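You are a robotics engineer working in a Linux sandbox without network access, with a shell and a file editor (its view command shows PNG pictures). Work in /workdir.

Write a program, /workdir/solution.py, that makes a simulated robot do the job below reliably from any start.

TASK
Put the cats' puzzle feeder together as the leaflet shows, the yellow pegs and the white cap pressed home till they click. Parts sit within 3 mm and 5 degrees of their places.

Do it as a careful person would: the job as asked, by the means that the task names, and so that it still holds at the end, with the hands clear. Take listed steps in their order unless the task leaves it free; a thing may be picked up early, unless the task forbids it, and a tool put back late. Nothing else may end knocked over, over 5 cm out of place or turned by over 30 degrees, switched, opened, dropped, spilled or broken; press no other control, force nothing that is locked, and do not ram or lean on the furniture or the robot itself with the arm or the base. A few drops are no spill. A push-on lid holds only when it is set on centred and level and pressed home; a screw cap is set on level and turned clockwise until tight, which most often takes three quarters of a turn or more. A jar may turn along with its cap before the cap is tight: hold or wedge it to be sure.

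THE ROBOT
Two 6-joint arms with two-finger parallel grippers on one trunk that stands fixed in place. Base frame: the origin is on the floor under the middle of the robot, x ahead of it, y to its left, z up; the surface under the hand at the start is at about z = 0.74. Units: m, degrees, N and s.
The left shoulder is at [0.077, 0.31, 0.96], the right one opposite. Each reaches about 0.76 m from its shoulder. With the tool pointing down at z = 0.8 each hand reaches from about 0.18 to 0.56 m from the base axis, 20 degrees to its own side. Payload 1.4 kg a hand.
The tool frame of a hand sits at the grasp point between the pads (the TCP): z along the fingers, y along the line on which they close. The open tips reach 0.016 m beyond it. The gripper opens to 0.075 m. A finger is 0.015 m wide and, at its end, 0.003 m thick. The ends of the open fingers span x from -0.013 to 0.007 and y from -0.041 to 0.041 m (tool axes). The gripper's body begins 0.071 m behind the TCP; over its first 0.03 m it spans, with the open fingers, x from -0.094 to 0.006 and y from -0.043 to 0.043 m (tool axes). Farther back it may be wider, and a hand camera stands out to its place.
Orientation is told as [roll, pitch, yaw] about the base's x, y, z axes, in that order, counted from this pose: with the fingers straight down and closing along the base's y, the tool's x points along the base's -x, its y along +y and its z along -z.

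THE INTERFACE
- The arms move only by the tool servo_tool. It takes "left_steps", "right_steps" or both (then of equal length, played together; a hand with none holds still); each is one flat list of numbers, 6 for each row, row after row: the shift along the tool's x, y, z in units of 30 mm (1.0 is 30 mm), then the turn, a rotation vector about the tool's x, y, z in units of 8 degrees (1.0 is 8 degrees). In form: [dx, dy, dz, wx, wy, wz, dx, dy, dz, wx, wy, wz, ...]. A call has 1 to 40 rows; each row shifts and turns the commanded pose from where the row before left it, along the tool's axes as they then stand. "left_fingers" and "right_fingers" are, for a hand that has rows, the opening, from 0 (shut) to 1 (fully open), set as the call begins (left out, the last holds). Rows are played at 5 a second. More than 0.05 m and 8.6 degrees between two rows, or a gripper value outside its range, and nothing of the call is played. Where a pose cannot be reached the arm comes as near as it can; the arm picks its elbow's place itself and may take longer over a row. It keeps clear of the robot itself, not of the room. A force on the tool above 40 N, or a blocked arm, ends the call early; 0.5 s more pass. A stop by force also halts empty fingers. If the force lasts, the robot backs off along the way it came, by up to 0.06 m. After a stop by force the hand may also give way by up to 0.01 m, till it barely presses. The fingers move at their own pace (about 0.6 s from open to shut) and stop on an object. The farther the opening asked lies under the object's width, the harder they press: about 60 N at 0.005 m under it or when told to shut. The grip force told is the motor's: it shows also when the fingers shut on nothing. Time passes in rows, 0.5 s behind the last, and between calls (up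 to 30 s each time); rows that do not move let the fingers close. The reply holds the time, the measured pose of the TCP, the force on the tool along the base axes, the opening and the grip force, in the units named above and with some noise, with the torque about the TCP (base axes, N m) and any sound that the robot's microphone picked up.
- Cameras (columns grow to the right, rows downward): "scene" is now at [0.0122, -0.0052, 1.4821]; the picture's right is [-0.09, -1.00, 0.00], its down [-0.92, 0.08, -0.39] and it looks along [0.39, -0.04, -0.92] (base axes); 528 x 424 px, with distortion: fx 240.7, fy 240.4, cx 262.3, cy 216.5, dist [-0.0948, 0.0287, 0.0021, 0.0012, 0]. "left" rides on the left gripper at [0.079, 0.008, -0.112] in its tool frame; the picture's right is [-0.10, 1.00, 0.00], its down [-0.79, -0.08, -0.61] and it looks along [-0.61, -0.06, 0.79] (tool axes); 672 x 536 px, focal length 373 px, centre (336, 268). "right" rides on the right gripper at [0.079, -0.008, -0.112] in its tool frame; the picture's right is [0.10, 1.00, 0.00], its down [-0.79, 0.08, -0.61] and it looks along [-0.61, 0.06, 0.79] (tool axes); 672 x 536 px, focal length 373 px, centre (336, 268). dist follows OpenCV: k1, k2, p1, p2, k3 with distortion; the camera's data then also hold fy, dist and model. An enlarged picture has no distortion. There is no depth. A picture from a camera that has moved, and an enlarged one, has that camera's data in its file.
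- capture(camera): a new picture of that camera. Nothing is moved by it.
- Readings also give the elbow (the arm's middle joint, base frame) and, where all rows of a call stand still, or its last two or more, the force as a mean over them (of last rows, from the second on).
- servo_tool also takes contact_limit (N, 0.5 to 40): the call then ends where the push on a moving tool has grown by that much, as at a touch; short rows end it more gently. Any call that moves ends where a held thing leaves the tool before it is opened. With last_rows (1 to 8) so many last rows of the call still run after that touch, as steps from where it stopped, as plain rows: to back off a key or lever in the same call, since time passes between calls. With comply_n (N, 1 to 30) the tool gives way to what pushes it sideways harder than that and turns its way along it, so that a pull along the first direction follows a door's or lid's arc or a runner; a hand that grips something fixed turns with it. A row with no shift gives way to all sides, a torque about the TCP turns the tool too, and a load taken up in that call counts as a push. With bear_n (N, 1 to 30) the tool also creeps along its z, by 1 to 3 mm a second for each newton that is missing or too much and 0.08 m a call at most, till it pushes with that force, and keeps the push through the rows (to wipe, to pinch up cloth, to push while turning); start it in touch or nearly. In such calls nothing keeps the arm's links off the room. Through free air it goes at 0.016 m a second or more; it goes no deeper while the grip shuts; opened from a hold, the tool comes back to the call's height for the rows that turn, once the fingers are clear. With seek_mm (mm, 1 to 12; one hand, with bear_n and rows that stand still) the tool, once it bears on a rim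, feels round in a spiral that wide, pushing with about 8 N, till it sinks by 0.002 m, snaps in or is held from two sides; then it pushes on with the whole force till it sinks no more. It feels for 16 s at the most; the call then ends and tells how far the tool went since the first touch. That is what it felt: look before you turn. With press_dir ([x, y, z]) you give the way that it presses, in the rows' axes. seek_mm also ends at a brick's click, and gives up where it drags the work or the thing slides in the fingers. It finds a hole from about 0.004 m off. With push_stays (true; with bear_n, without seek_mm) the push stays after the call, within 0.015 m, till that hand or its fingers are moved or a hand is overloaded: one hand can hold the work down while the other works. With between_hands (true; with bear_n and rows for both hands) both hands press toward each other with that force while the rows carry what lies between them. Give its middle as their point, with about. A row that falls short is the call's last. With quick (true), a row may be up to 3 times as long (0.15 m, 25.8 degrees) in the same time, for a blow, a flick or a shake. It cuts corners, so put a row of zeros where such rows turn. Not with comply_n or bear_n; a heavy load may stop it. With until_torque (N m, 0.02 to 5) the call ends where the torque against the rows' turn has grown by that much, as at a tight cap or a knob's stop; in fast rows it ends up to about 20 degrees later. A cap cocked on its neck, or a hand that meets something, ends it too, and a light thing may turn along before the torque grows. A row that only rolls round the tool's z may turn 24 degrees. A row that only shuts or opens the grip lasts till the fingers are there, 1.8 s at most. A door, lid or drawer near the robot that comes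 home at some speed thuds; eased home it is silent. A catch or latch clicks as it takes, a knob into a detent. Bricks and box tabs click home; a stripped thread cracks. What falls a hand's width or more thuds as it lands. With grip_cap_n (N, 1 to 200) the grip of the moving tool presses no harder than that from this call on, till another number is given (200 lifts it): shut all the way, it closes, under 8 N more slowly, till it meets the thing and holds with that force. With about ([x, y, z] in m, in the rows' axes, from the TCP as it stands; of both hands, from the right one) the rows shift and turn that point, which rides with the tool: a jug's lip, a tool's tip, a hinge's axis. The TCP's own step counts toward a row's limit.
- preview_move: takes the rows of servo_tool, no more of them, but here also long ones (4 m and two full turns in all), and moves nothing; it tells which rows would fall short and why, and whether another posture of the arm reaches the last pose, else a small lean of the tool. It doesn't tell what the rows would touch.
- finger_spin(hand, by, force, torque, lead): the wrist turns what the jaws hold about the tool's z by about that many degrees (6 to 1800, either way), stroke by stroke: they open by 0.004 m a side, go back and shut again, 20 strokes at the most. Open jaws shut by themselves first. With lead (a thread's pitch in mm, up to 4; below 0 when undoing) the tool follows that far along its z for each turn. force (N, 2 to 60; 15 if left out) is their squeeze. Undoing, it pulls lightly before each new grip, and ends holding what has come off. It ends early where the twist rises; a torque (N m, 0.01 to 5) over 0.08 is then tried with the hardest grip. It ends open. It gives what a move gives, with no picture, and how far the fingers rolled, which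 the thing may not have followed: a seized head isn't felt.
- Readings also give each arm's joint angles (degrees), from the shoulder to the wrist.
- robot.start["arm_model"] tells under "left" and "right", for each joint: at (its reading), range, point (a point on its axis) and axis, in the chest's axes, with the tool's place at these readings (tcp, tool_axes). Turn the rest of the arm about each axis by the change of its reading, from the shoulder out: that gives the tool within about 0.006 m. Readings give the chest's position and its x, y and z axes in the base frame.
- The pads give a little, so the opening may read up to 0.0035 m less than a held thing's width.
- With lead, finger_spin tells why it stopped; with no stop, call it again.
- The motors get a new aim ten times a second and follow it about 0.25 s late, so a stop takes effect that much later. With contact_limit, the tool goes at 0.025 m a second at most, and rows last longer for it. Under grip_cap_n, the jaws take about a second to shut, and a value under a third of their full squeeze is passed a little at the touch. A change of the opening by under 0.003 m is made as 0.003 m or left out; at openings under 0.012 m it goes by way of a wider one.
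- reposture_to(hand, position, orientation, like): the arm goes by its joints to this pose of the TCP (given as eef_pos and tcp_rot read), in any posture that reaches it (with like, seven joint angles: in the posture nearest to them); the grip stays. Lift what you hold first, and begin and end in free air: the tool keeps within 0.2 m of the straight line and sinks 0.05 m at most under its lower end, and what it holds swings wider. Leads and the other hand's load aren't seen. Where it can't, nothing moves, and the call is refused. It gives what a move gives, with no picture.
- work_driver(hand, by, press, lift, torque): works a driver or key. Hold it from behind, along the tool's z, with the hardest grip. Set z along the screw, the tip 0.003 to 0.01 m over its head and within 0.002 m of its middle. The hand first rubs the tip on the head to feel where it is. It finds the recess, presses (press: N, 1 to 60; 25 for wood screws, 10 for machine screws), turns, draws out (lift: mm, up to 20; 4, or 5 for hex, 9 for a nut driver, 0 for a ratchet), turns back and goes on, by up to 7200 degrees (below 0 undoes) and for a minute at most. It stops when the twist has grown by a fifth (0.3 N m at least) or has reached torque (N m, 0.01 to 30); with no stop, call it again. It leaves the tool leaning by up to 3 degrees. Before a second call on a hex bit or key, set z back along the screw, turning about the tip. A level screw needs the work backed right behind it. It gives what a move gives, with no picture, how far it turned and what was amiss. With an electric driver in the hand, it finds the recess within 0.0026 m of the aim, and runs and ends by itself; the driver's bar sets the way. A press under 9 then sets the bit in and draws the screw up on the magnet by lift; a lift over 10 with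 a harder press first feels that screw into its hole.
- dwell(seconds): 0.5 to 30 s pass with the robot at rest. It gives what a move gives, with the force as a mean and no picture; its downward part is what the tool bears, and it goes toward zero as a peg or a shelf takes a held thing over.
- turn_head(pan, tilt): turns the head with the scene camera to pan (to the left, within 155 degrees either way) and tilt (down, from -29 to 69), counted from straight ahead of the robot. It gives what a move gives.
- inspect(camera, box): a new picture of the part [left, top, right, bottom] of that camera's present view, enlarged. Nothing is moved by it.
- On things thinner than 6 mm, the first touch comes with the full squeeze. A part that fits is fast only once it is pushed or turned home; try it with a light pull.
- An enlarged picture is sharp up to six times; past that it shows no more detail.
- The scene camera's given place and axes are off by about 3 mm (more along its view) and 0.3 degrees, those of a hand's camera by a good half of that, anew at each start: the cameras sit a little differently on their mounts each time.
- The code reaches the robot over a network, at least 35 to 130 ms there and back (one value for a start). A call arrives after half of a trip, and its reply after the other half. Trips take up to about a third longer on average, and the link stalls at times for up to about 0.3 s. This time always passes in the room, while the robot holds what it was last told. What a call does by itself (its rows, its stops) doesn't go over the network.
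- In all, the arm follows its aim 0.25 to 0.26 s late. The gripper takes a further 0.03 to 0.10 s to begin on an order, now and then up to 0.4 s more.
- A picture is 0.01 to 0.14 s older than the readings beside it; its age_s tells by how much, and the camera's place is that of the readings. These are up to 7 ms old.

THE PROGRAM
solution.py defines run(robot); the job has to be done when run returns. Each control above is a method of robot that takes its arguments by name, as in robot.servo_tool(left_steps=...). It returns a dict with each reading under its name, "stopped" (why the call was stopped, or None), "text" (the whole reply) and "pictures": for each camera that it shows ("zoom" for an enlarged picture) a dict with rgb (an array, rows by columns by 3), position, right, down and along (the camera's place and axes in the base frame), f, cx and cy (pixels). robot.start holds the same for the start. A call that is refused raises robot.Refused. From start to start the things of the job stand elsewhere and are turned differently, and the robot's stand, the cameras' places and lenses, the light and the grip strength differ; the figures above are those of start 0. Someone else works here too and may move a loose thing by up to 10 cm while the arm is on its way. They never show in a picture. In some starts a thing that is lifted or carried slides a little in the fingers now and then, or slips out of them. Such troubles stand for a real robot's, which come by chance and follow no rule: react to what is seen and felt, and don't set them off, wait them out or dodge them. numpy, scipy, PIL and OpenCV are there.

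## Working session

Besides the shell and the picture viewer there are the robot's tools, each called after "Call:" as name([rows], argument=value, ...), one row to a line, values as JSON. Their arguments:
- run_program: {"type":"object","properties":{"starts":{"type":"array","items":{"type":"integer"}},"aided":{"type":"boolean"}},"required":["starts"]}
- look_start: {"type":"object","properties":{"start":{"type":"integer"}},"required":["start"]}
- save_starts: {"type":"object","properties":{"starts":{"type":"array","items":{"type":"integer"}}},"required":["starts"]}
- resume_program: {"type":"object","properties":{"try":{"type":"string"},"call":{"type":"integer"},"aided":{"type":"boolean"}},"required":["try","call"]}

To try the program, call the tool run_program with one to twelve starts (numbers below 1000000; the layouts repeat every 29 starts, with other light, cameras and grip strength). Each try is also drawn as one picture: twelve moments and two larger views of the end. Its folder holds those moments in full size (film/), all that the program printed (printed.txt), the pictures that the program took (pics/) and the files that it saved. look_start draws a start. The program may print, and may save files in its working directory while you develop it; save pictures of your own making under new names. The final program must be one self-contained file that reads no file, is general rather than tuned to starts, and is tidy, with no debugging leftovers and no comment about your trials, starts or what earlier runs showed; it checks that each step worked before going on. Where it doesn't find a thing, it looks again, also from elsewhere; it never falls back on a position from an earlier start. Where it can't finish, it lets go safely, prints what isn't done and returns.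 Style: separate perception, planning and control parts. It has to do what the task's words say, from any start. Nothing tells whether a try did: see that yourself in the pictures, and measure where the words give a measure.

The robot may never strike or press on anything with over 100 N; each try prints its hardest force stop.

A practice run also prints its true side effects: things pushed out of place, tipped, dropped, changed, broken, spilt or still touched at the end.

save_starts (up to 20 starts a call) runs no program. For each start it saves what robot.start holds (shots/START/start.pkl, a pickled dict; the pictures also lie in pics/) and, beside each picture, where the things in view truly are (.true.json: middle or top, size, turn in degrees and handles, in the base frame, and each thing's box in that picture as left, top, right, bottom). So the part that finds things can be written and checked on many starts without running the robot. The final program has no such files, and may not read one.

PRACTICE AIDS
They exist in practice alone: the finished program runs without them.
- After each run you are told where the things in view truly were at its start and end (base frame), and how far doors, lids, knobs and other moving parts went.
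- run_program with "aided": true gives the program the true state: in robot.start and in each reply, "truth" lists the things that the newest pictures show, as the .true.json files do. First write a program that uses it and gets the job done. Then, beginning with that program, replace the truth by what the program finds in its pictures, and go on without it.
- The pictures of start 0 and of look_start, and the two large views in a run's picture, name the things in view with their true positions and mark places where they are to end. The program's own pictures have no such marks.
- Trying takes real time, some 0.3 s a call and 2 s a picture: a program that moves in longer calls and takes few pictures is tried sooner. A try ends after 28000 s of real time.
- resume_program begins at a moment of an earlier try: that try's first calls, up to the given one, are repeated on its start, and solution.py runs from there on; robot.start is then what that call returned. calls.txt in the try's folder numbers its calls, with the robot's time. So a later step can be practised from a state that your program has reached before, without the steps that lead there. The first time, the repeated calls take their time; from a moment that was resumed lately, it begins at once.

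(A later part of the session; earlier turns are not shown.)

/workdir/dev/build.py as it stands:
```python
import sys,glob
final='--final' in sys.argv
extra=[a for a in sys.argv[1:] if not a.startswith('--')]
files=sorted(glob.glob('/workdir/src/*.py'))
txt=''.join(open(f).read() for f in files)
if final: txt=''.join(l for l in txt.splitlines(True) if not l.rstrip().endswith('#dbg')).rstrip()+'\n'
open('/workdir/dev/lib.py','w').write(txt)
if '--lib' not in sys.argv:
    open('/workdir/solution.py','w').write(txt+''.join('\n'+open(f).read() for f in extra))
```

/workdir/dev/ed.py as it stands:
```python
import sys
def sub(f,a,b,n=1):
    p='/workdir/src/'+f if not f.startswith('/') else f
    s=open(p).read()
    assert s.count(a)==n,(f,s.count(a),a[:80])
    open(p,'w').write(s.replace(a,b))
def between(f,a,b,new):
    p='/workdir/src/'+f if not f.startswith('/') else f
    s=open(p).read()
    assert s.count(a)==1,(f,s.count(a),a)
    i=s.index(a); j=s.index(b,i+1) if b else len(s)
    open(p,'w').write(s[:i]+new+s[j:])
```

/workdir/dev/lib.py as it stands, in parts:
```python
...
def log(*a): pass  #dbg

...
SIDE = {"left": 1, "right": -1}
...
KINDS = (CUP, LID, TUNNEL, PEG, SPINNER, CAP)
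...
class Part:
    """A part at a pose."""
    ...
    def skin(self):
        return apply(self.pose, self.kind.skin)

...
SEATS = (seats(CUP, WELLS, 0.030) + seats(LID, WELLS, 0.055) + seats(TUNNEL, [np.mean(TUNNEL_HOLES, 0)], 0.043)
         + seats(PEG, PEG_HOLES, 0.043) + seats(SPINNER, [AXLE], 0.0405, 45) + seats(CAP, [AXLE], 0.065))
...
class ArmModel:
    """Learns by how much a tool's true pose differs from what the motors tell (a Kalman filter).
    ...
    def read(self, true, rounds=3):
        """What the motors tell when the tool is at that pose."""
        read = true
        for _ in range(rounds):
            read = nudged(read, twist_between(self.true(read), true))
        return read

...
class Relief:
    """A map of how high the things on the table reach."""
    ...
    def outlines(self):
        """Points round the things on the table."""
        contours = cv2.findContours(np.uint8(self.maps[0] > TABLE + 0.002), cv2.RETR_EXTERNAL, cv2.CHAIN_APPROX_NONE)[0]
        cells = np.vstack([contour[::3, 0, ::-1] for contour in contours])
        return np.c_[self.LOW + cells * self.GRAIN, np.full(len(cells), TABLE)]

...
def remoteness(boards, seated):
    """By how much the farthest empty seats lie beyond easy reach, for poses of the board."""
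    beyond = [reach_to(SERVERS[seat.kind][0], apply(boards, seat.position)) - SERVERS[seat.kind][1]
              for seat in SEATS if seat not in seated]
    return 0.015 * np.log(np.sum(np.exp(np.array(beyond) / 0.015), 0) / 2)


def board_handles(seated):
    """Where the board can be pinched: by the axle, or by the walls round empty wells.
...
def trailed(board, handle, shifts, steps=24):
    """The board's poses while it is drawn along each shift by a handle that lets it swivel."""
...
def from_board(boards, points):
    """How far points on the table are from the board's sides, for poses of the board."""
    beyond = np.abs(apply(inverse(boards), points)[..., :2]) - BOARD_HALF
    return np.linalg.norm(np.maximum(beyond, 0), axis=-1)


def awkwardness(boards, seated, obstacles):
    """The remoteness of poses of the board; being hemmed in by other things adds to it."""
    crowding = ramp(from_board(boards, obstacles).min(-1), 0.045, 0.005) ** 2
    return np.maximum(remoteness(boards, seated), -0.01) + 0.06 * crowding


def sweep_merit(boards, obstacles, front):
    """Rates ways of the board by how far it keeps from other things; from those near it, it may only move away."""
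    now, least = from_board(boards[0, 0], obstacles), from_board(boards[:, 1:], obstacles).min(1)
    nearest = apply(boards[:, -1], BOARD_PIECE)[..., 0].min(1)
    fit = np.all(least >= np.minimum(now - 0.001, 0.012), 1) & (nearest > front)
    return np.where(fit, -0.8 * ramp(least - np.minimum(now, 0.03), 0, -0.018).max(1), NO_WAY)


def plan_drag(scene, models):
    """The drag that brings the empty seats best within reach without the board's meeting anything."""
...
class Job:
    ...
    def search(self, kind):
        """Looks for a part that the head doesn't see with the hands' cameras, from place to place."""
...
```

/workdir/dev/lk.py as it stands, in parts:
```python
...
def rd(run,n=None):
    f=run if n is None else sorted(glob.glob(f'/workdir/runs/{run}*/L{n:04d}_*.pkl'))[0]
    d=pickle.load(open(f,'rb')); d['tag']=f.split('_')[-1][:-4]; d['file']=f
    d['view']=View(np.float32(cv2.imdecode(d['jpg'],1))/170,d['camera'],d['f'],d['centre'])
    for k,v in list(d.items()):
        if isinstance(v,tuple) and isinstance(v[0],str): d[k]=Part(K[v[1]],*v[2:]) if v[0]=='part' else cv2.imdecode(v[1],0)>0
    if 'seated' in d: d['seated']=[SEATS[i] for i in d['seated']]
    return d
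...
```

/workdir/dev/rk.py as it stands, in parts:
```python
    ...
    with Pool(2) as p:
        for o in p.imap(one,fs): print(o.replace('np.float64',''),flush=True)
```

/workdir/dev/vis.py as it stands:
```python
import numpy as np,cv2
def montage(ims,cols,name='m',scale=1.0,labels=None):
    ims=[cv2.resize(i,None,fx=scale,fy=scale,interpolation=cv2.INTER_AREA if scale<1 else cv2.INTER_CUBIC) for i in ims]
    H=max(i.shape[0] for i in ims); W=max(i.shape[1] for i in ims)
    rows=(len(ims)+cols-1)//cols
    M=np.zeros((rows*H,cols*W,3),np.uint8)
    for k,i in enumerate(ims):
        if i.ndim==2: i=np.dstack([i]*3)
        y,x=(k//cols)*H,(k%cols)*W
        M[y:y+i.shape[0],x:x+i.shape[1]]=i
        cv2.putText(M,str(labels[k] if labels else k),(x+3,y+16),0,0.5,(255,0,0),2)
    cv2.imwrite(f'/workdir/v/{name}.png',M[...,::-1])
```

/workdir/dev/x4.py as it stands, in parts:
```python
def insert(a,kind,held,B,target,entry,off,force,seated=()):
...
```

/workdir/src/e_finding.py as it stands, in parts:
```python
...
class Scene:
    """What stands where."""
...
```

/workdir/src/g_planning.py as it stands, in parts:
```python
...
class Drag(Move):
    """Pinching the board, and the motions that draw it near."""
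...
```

```bash
cd /workdir && cat > dev/cs.py <<'E'
import glob,re,sys
kind=sys.argv[1]
for l in sorted(glob.glob('/workdir/runs/04[1-9]_start*/log.txt')):
    L=open(l).read().split('\n')
    for i,x in enumerate(L):
        if f'landed {kind}' in x:
            out=[];click=None
            for y in L[i+1:i+70]:
                if 'landed' in y or 'SURVEY' in y: break
                if ' depth ' in y: out.append('d'+y.split()[-1])
                m=re.search(r'(ff [\d.]+|shove) True .*\[(-?\d+), (-?\d+), (-?\d+)\]',y)
                if m and not click: click=m[4]
            if out or not click: print(l[14:27],x.split('foot-entry')[1],out,'click',click)
E
python3 dev/cs.py cap; grep -h "landed cap" runs/04[1-9]_*/log.txt | wc -l; cd dev; python3 lk.py 047_start2157 845 846 860 889 890
```

```text
041_start2005  [-0.4 -0.3 -7.5] miss [1.2 -10.5 0.0] tilt 0.31 ['d7.57'] click 26
041_start2010  [0.2 0.8 -9.2] miss [5.7 -11.6 0.0] tilt 0.58 ['d8.86'] click 21
041_start2012  [-1.2 -1.9 -5.8] miss [-2.5 -5.0 0.0] tilt 0.67 ['d4.67', 'd3.87'] click None
041_start2012  [1.4 0.6 2.3] miss [2.5 1.4 0.0] tilt 0.19 ['d-3.36'] click None
041_start2012  [-1.4 -1.9 -5.6] miss [-2.7 -4.8 0.0] tilt 0.85 ['d4.85', 'd3.95'] click None
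041_start2012  [0.1 2.5 2.4] miss [0.7 3.7 0.0] tilt 0.02 [] click None
041_start2022  [0.9 0.8 -9.2] miss [-7.0 -4.7 0.0] tilt 0.83 ['d8.99'] click 25
042_start2021  [0.4 -1.0 -8.8] miss [5.5 -13.2 0.0] tilt 0.46 ['d8.16'] click 24
042_start2025  [-0.1 0.5 -8.8] miss [3.4 -11.8 0.0] tilt 0.44 ['d8.72'] click 24
042_start2026  [-0.2 0.0 -9.1] miss [4.8 -12.4 0.0] tilt 0.64 [] click None
042_start2027  [0.4 0.1 -9.1] miss [-7.7 -5.1 0.0] tilt 0.40 ['d8.66'] click 25
043_start2037  [-0.3 0.8 -8.4] miss [3.1 -10.9 0.0] tilt 0.06 ['d8.95'] click 25
043_start2040  [0.5 -0.3 -9.1] miss [-12.3 -0.5 0.0] tilt 0.20 [] click None
043_start2042  [0.3 -0.5 -6.7] miss [-0.2 -2.6 0.0] tilt 0.54 ['d6.16'] click 24
043_start2045  [0.6 -0.3 -8.8] miss [-0.4 -9.2 0.0] tilt 0.50 ['d8.16'] click 21
043_start2056  [0.3 0.2 -8.0] miss [1.4 -8.3 0.0] tilt 0.43 ['d8.80'] click 24
044_start2060  [0.4 0.5 -8.8] miss [-6.8 -4.6 0.0] tilt 0.01 [] click None
044_start2068  [0.2 0.1 -9.5] miss [-6.6 -6.4 0.0] tilt 1.48 ['d9.18'] click 27
044_start2070  [-1.6 -0.7 -6.1] miss [-4.3 -2.8 0.0] tilt 0.69 ['d4.81'] click 21
045_start2108  [-0.2 -0.2 -9.0] miss [4.1 -12.1 0.0] tilt 0.64 ['d8.69'] click 29
046_start2127  [0.2 0.9 -9.0] miss [4.1 -11.0 0.0] tilt 0.26 ['d8.77'] click 23
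046_start2136  [-0.2 -0.4 -6.9] miss [1.5 -9.7 0.0] tilt 0.78 ['d8.01'] click 24
046_start2138  [0.7 -0.3 -3.2] miss [-2.3 -1.9 0.0] tilt 0.26 ['d8.15'] click 28
046_start2139  [0.3 -0.5 -8.2] miss [-5.2 -10.1 0.0] tilt 0.85 ['d7.42'] click 25
046_start2141  [0.6 -0.0 -9.1] miss [-12.1 2.3 0.0] tilt 0.15 ['d8.45'] click 21
046_start2142  [0.8 -0.2 -9.0] miss [-12.1 1.3 0.0] tilt 0.29 ['d9.52'] click 19
046_start2143  [0.5 0.3 -8.8] miss [-6.8 -5.5 0.0] tilt 0.79 ['d8.16'] click 30
047_start2147  [0.7 -0.2 -8.9] miss [-6.1 -5.8 0.0] tilt 0.53 ['d8.79'] click 28
047_start2148  [0.3 -0.8 -8.1] miss [1.7 -11.3 0.0] tilt 0.71 [] click None
047_start2150  [-0.0 -0.5 -8.5] miss [0.7 -12.3 0.0] tilt 0.11 ['d8.48'] click 26
047_start2151  [0.0 -0.1 -7.0] miss [-5.8 -3.9 0.0] tilt 0.84 ['d8.06'] click 24
047_start2152  [0.3 -0.5 -5.8] miss [3.8 -8.5 0.0] tilt 0.36 ['d8.28'] click 25
047_start2153  [0.5 -0.4 -8.6] miss [3.4 -13.2 0.0] tilt 0.69 ['d8.37'] click 26
047_start2155  [0.0 0.5 -9.4] miss [-7.9 -5.8 0.0] tilt 0.51 [] click None
047_start2157  [-1.7 -1.3 -5.6] miss [-4.3 -3.2 0.0] tilt 0.19 ['d4.52', 'd3.47'] click None
78
```

View /workdir/v/m.png

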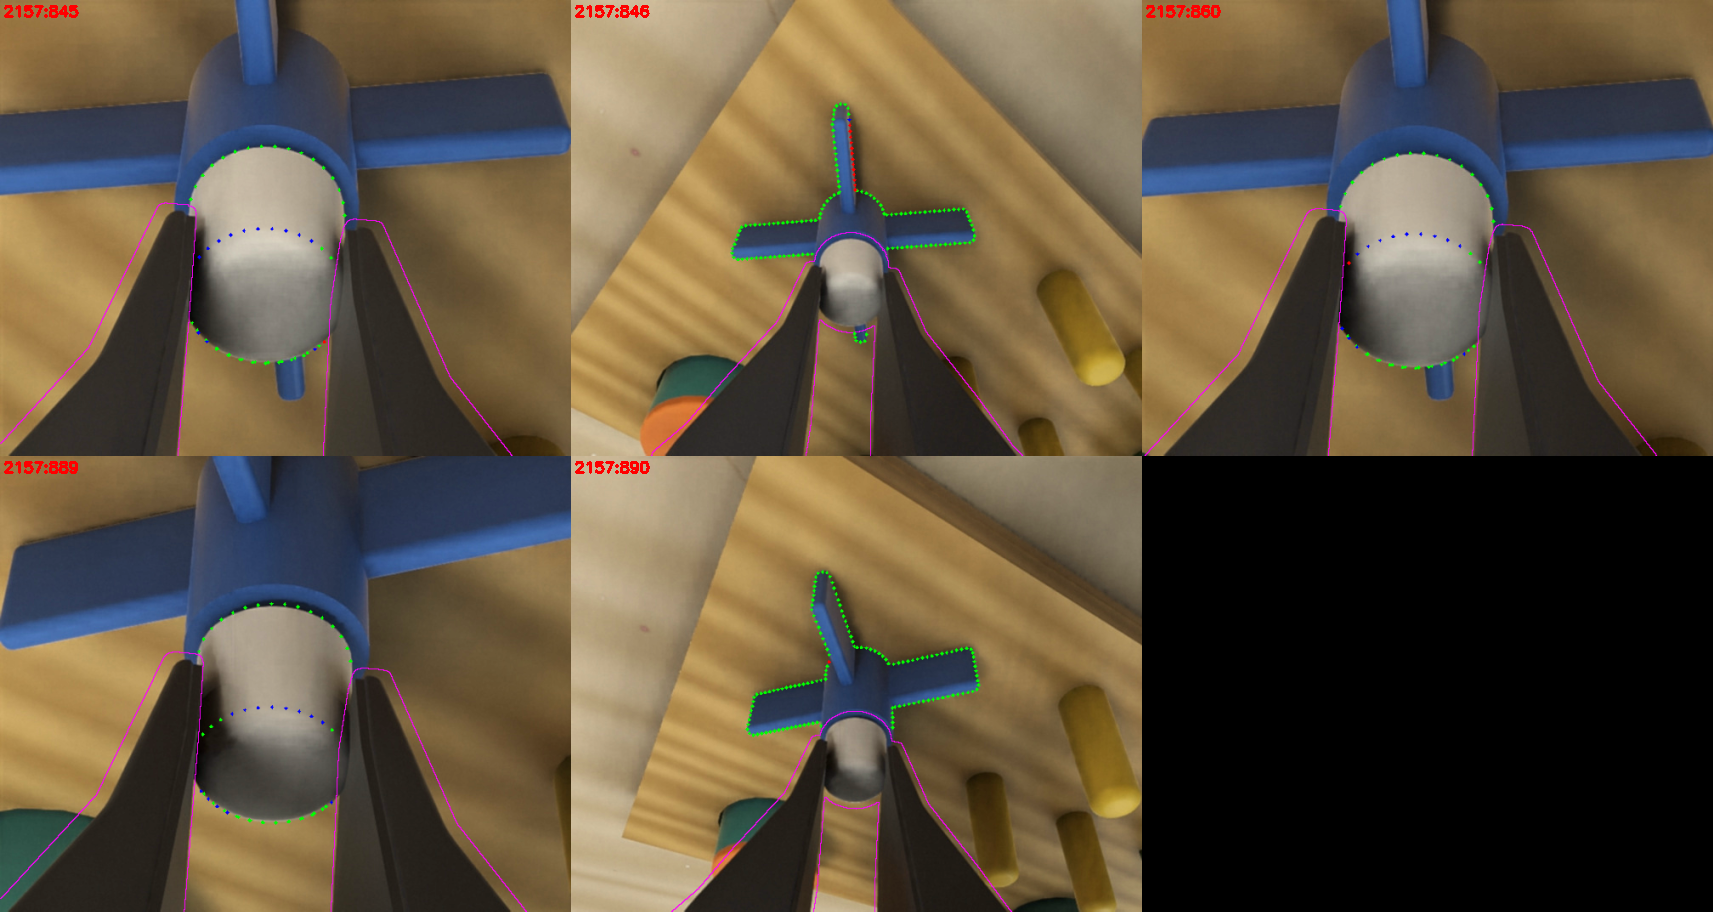

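```bash
cd /workdir && sed -n '/^52 DRAG/,/^106 SURVEY/p' runs/047_start2151/log.txt | cut -c1-170; sed -n '632,660p' src/g_planning.py; python3 -c "
import sys; sys.path.insert(0,'dev')
import os; os.chdir('dev')
from lk import *
d=rd('/workdir/runs/047_start2151/L0070_survey.pkl')
im=np.uint8(np.clip(d['view'].rgb*220,0,255))[...,::-1]
im=cv2.resize(im,None,fx=1300/im.shape[1],fy=1300/im.shape[1],interpolation=cv2.INTER_AREA)
cv2.imwrite('/workdir/v/m.png',im)
"
```

```text
52 DRAG right r0.54 tilt20 spin-28 lean-10 m16 el55 36.30 [527.0 45.0] -101.26
54   board [1.5 2.1 0.6 | -0.1 -0.1 -0.1] share 0.92
56     go r [0.7 -0.4 0.7 | 0.1 -0.1 0.0] w 51.90
57     go r [-0.6 -0.3 -0.7 | -0.1 0.1 0.1] w 51.90
58   grip 35.70
60   let go z 29.61
70 SURVEY real 147 cpu 23 sim 90 [534.1 18.9] -101.39 seated 0 loose 13 trays 4
70 DRAG right r0.53 tilt20 spin-30 lean-10 m18 el58 36.30 [532.4 33.5] -100.71
72   board [0.4 0.9 -0.2 | -0.0 0.0 -0.0] share 0.92
74     go r [0.4 0.6 0.1 | -0.0 0.0 -0.0] w 51.90
75     go r [-1.2 -1.1 -0.3 | 0.0 0.1 0.0] w 51.90
76   grip 35.70
78   let go z 31.39
79     go r [-1.0 9.7 -9.6 | -0.2 -0.3 0.7] w 51.90
88 SURVEY real 198 cpu 33 sim 126 [534.1 18.7] -101.41 seated 0 loose 13 trays 4
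88 DRAG right r0.53 tilt20 spin-30 lean-10 m18 el58 36.30 [532.5 33.3] -100.73
90   board [0.3 0.1 0.4 | 0.0 -0.0 -0.1] share 0.92
92     go r [0.8 0.4 -0.2 | 0.1 -0.1 0.0] w 51.90
93     go r [0.2 0.1 0.2 | -0.1 0.0 -0.0] w 51.90
94   grip 35.70
96   let go z 31.44
106 SURVEY real 241 cpu 42 sim 162 [534.2 18.9] -101.39 seated 0 loose 13 trays 4
        chosen = np.argsort(-merits)[:40]
        motions, merits = boards[chosen] @ inverse(scene.board), merits[chosen]
        spin, tilt = np.array(list(itertools.product(spins, range(-20, steepest + 1, 10)))).T
        tools = scene.board @ backed(pose(rot(Z, spin) @ rot(Y, -tilt) @ DOWN, middle), 0.009)
        for side in SIDE:
            starts = (posture_merit(models[side], tools, load=0.15) - np.abs(tilt) / steepest * 0.3
                      + room_merit(relief.body_room(tools, width + RELEASE), 0.01))
            for k in np.argsort(-starts)[:min(6, np.sum(starts > NO_WAY / 2))]:
                ends = motions[:, -1] @ tools[k]
                totals = (merits + 0.4 * (starts[k] + posture_merit(models[side], ends, load=0.15))
                          + room_merit(ground.body_room(ends, width + RELEASE), 0.01))
                if totals.max() > max(best.merit, NO_WAY / 4):
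                    best = Drag(totals.max(), side, tools[k], width, motions[np.argmax(totals)])
    return best
```

View /workdir/v/m.png

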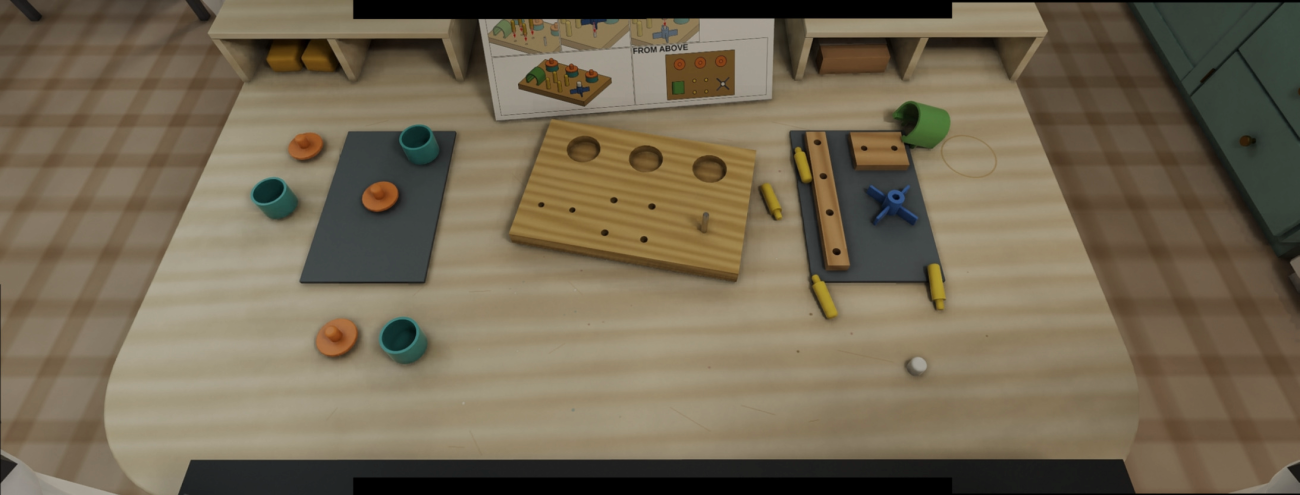

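```bash
cd /workdir && sed -n '/^SERVERS/,/^$/p' src/*.py; grep -n "BOARD_DRAG" src/*.py | head -2; grep -n "^class Scene" -A14 src/e_finding.py; cat > dev/dg.py <<'E'
from lk import *
import sys
def scene_of(f):
    d=rd(f); b,loose,trays,walls,table=d['scene']
    K={k.name:k for k in KINDS}
    return Scene(b,[SEATS[i] for i in d['seated']],[Part(K[n],p) for n,p in loose],trays,walls,table,d['view'].camera[:3,3])
if __name__=='__main__':
    scene=scene_of(sys.argv[1]); models={s:ArmModel(s) for s in SIDE}
    print('remote',remoteness(scene.board,scene.seated))
    beside=[p.skin() for p in scene.loose]
    ground=Relief(scene.trays+scene.walls,beside); ob=ground.outlines(); ob=ob[from_board(scene.board,ob)<.3]
    print('nearest',np.sort(from_board(scene.board,ob))[:8], ob[np.argsort(from_board(scene.board,ob))[:8]])
    shifts = np.array(list(itertools.product(np.arange(-0.24, 0.061, 0.015), np.arange(-0.18, 0.181, 0.015), [0])))
    for middle,width,spins,st in board_handles(scene.seated):
        boards=trailed(scene.board,np.array(middle),shifts)
        gains=awkwardness(scene.board,scene.seated,ob)-awkwardness(boards[:,-1],scene.seated,ob)
        m=25*gains-np.linalg.norm(shifts,axis=1)+sweep_merit(boards,ob,scene.table[:,0].min()+.02)
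        k=np.argsort(-m)[:3]
        print(middle[:2],(m>-100).sum(),[(shifts[i,:2].round(3).tolist(),round(gains[i],3),round(m[i],2),round(float(remoteness(boards[i,-1],scene.seated)),3)) for i in k])
    d=plan_drag(scene,models); print(d.side,d.width,d.merit,(d.motions[-1]@scene.board)[:2,3] if d else None)
E
cd dev && python3 dg.py /workdir/runs/047_start2151/L0070_survey.pkl | sed 's/np.float64//g'
```

```text
SERVERS = {CUP: ("left", 0.54), LID: ("left", 0.54), TUNNEL: ("right", 0.50), PEG: ("left", 0.50),
           SPINNER: ("right", 0.51), CAP: ("right", 0.51)}

src/g_planning.py:548:BOARD_DRAG = 0.125  # the radius at which the board's friction acts against turning
src/g_planning.py:583:        swivel = np.cross(lever, shifts / steps) / (BOARD_DRAG ** 2 + np.sum(lever ** 2, -1, keepdims=True))
367:class Scene:
368-    """What stands where."""
369-    board: np.ndarray
370-    seated: list  # of SEATS
371-    loose: list
372-    trays: list
373-    rack_places: list
374-    walls: list
375-    table: np.ndarray
376-    eye: np.ndarray  # from where it was surveyed
377-
378-    def supports(self):
379-        return self.trays + [apply(self.board, BOARD_PIECE)]
380-
381-    def feeder(self):Traceback (most recent call last):
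  File "/workdir/dev/dg.py", line 8, in <module>
    scene=scene_of(sys.argv[1]); models={s:ArmModel(s) for s in SIDE}
  File "/workdir/dev/dg.py", line 6, in scene_of
    return Scene(b,[SEATS[i] for i in d['seated']],[Part(K[n],p) for n,p in loose],trays,walls,table,d['view'].camera[:3,3])
TypeError: Scene.__init__() missing 1 required positional argument: 'eye'
```

```bash
cd /workdir/dev && sed -i 's/for n,p in loose\],trays,walls/for n,p in loose],trays,[],walls/' dg.py && python3 dg.py /workdir/runs/047_start2151/L0070_survey.pkl | sed 's/np.float64//g'
```

```text
remote 0.11388091747051521
nearest [0.01438839 0.01712457 0.01753402 0.02067966 0.02186469 0.02300638
 0.02501032 0.0273226 ] [[ 0.55  -0.152  0.74 ]
 [ 0.556 -0.156  0.74 ]
 [ 0.544 -0.154  0.74 ]
 [ 0.538 -0.156  0.74 ]
 [ 0.532 -0.156  0.74 ]
 [ 0.556 -0.162  0.74 ]
 [ 0.526 -0.158  0.74 ]
 [ 0.554 -0.166  0.74 ]]
(0.098, -0.048) 50 [([-0.15, 0.135], (0.017), (0.1), 0.129), ([-0.165, 0.15], (0.016), (0.07), 0.127), ([-0.18, 0.165], (0.015), (0.03), 0.124)]
(-0.09, 0.0893) 133 [([-0.225, 0.105], (0.159), (3.73), -0.011), ([-0.225, 0.09], (0.159), (3.72), -0.01), ([-0.24, 0.105], (0.159), (3.71), -0.019)]
(0.0, 0.0893) 136 [([-0.24, 0.075], (0.142), (3.3), 0.007), ([-0.225, 0.075], (0.139), (3.23), 0.01), ([-0.225, 0.06], (0.138), (3.22), 0.011)]
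(0.09, 0.0893) 108 [([0.0, 0.03], (0.034), (0.81), 0.115), ([-0.015, 0.03], (0.033), (0.8), 0.115), ([0.0, 0.045], (0.033), (0.77), 0.117)]
(-0.1318, 0.055) 110 [([-0.24, 0.06], (0.15), (3.45), -0.001), ([-0.24, 0.075], (0.148), (3.43), -0.001), ([-0.225, 0.06], (0.141), (3.27), 0.008)]
(-0.045, 0.055) 119 [([-0.18, 0.06], (0.159), (3.79), -0.013), ([-0.18, 0.045], (0.159), (3.78), -0.014), ([-0.195, 0.06], (0.159), (3.77), -0.023)]
(0.045, 0.055) 93 [([-0.105, 0.03], (0.053), (1.22), 0.096), ([-0.12, 0.03], (0.056), (1.18), 0.093), ([-0.09, 0.03], (0.051), (1.17), 0.099)]
(0.1318, 0.055) 103 [([-0.24, 0.075], (0.041), (0.62), 0.108), ([0.015, 0.015], (0.024), (0.55), 0.118), ([0.03, 0.03], (0.024), (0.53), 0.121)]
right 0.0363 0.38215602936466786 [0.53918778 0.0315424 ]
```

```bash
cd /workdir/dev && sed -i "s/\[SEATS\[i\] for i in d\['seated'\]\]/d['seated']/" dg.py && time python3 dg2.py | tail -n +13; for r in 042_start2016 043_start2045 046_start2132; do echo $r; grep -E "DRAG|SURVEY|SETBACK" ../runs/$r/log.txt | grep -B1 -A2 DRAG | cut -c1-110 | grep -v '^--' | head -16; done
```

```text
121
043_start2045/L0098 | 0.044 | left [-30.  14.] rem 0.023 | none
043_start2045/L0117 | 0.043 | left [-30.  14.] rem 0.022 | none
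043_start2045/L0136 | 0.042 | right [-28.   6.] rem 0.021 | none
044_start2064/L0046 | 0.112 | right [-4. 29.] rem 0.119 | right [-164.   90.] rem 0.113
044_start2064/L0082 | 0.113 | right [ 5. 13.] rem 0.117 | right [-152.   81.] rem 0.115
047_start2151/L0025 | 0.115 | right [-4. 29.] rem 0.119 | right [-113.   43.] rem 0.110
047_start2151/L0070 | 0.114 | right [ 5. 13.] rem 0.118 | right [-104.   43.] rem 0.117
047_start2151/L0088 | 0.114 | right [ 5. 13.] rem 0.118 | right [-104.   43.] rem 0.117
047_start2151/L0106 | 0.114 | right [ 5. 13.] rem 0.118 | right [-104.   43.] rem 0.117
047_start2151/L0125 | 0.114 | right [ 5. 13.] rem 0.118 | right [-104.   43.] rem 0.117
047_start2151/L0143 | 0.114 | right [ 5. 13.] rem 0.118 | right [-104.   44.] rem 0.118
042_start2016
24 SURVEY real 39 cpu 10 sim 11 [503.6 -61.3] -150.16 seated 0 loose 13 trays 4
42 DRAG right r0.46 tilt0 spin93 lean-0 m25 el76 42.60 [375.7 -19.7] 175.95
49 SETBACK the right arm was stopped: stopped in row 13 (right hand): the held thing left the tool; the comman
60 SURVEY real 116 cpu 20 sim 83 [481.6 -47.1] -161.48 seated 0 loose 13 trays 4
60 DRAG left r0.46 tilt0 spin-9 lean0 m16 el53 8.00 [392.1 -42.8] -159.20
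79 SURVEY real 164 cpu 28 sim 117 [426.4 -29.9] -147.47 seated 0 loose 13 trays 4
79 DRAG right r0.37 tilt0 spin8 lean-0 m36 el94 21.30 [384.5 -42.4] -163.51
97 SURVEY real 216 cpu 37 sim 148 [410.0 -30.1] -159.63 seated 0 loose 13 trays 4
97 DRAG right r0.33 tilt0 spin-6 lean0 m41 el105 21.30 [371.0 -10.1] -179.53
115 SURVEY real 263 cpu 46 sim 178 [383.1 -10.0] -175.89 seated 0 loose 13 trays 4
154 SURVEY real 338 cpu 55 sim 221 [383.0 -10.1] -175.90 seated 1 loose 12 trays 4
358 SURVEY real 655 cpu 91 sim 434 [383.1 -10.1] -175.89 seated 6 loose 7 trays 4
358 DRAG left r0.35 tilt0 spin-18 lean0 m39 el100 8.00 [390.9 -63.3] -156.04
377 SURVEY real 693 cpu 96 sim 465 [377.3 -43.9] -163.63 seated 6 loose 7 trays 4
404 SURVEY real 737 cpu 101 sim 502 [377.2 -43.9] -163.64 seated 6 loose 7 trays 4
043_start2045
24 SURVEY real 32 cpu 9 sim 12 [500.1 -62.7] -150.17 seated 0 loose 13 trays 4
42 DRAG right r0.46 tilt0 spin93 lean0 m25 el77 42.60 [372.2 -21.1] 175.94
49 SETBACK the right arm was stopped: stopped in row 20 (right hand): the held thing left the tool; the comman
61 SURVEY real 121 cpu 19 sim 87 [453.3 -39.1] -172.74 seated 0 loose 13 trays 4
61 DRAG left r0.42 tilt0 spin-6 lean0 m25 el72 8.00 [380.9 -30.3] -167.93
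80 SURVEY real 170 cpu 28 sim 122 [417.0 -29.0] -163.23 seated 0 loose 13 trays 4
80 DRAG right r0.43 tilt0 spin-8 lean0 m25 el72 21.30 [366.6 -25.2] -179.23
98 SURVEY real 210 cpu 36 sim 154 [398.1 -26.5] -177.19 seated 0 loose 13 trays 4
98 DRAG left r0.37 tilt0 spin-6 lean-0 m35 el92 8.00 [367.8 -12.3] -177.60
117 SURVEY real 262 cpu 44 sim 187 [396.9 -25.3] -176.87 seated 0 loose 13 trays 4
117 DRAG left r0.37 tilt0 spin-6 lean0 m35 el92 8.00 [366.6 -11.0] -177.31
136 SURVEY real 308 cpu 52 sim 220 [396.4 -24.6] -176.71 seated 0 loose 13 trays 4
136 DRAG right r0.52 tilt20 spin68 lean19 m14 el50 36.30 [368.5 -19.0] -179.10
154 SURVEY real 355 cpu 61 sim 258 [390.8 -28.7] -179.13 seated 0 loose 13 trays 4
156 SETBACK the left hand doesn't see the cup where it was
046_start2132
25 SURVEY real 47 cpu 10 sim 11 [497.9 -61.4] -149.84 seated 0 loose 13 trays 4
50 DRAG right r0.46 tilt0 spin93 lean-0 m25 el78 42.60 [370.1 -19.6] 176.25
58 SETBACK the right arm was stopped: stopped in row 13 (right hand): the held thing left the tool; the comman
69 SURVEY real 157 cpu 19 sim 84 [474.4 -52.7] -162.02 seated 0 loose 13 trays 4
69 DRAG left r0.46 tilt0 spin-8 lean-0 m16 el54 8.00 [384.3 -38.5] -162.43
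89 SURVEY real 219 cpu 28 sim 118 [418.5 -31.1] -150.56 seated 0 loose 13 trays 4
89 DRAG right r0.36 tilt0 spin4 lean-0 m38 el98 21.30 [370.7 -22.1] -171.98
107 SURVEY real 267 cpu 37 sim 148 [390.6 -18.0] -168.12 seated 0 loose 13 trays 4
107 DRAG right r0.40 tilt0 spin-16 lean-0 m31 el83 21.30 [361.1 -31.2] -178.19
125 SURVEY real 311 cpu 45 sim 178 [385.1 -25.1] -174.81 seated 0 loose 13 trays 4
167 SURVEY real 390 cpu 55 sim 221 [385.0 -25.1] -174.81 seated 1 loose 12 trays 4
398 SURVEY real 773 cpu 97 sim 454 [385.1 -25.1] -174.81 seated 6 loose 7 trays 4
398 DRAG left r0.36 tilt0 spin-16 lean0 m37 el95 8.00 [392.2 -86.5] -151.48
418 SURVEY real 816 cpu 102 sim 486 [384.0 -67.2] -160.02 seated 6 loose 7 trays 4
448 SURVEY real 869 cpu 108 sim 524 [384.0 -67.2] -160.02 seated 6 loose 7 trays 4
real	2m57.755s
user	4m52.042s
sys	0m48.504s
```

```bash
cd /workdir && python3 - <<'E'
import sys; sys.path.insert(0,'dev')
from ed import *
sub('g_planning.py','''np.arange(-0.18, 0.181, 0.015), [0])))
    best = Drag()
''','''np.arange(-0.18, 0.181, 0.015), [0])))
    shifts = shifts[np.linalg.norm(shifts, axis=1) > 0.04]  # a shorter pull only strains the soft arm
    best = Drag()
''')
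E
python3 dev/build.py dev/dbg.py
```

```text
(no output)
```

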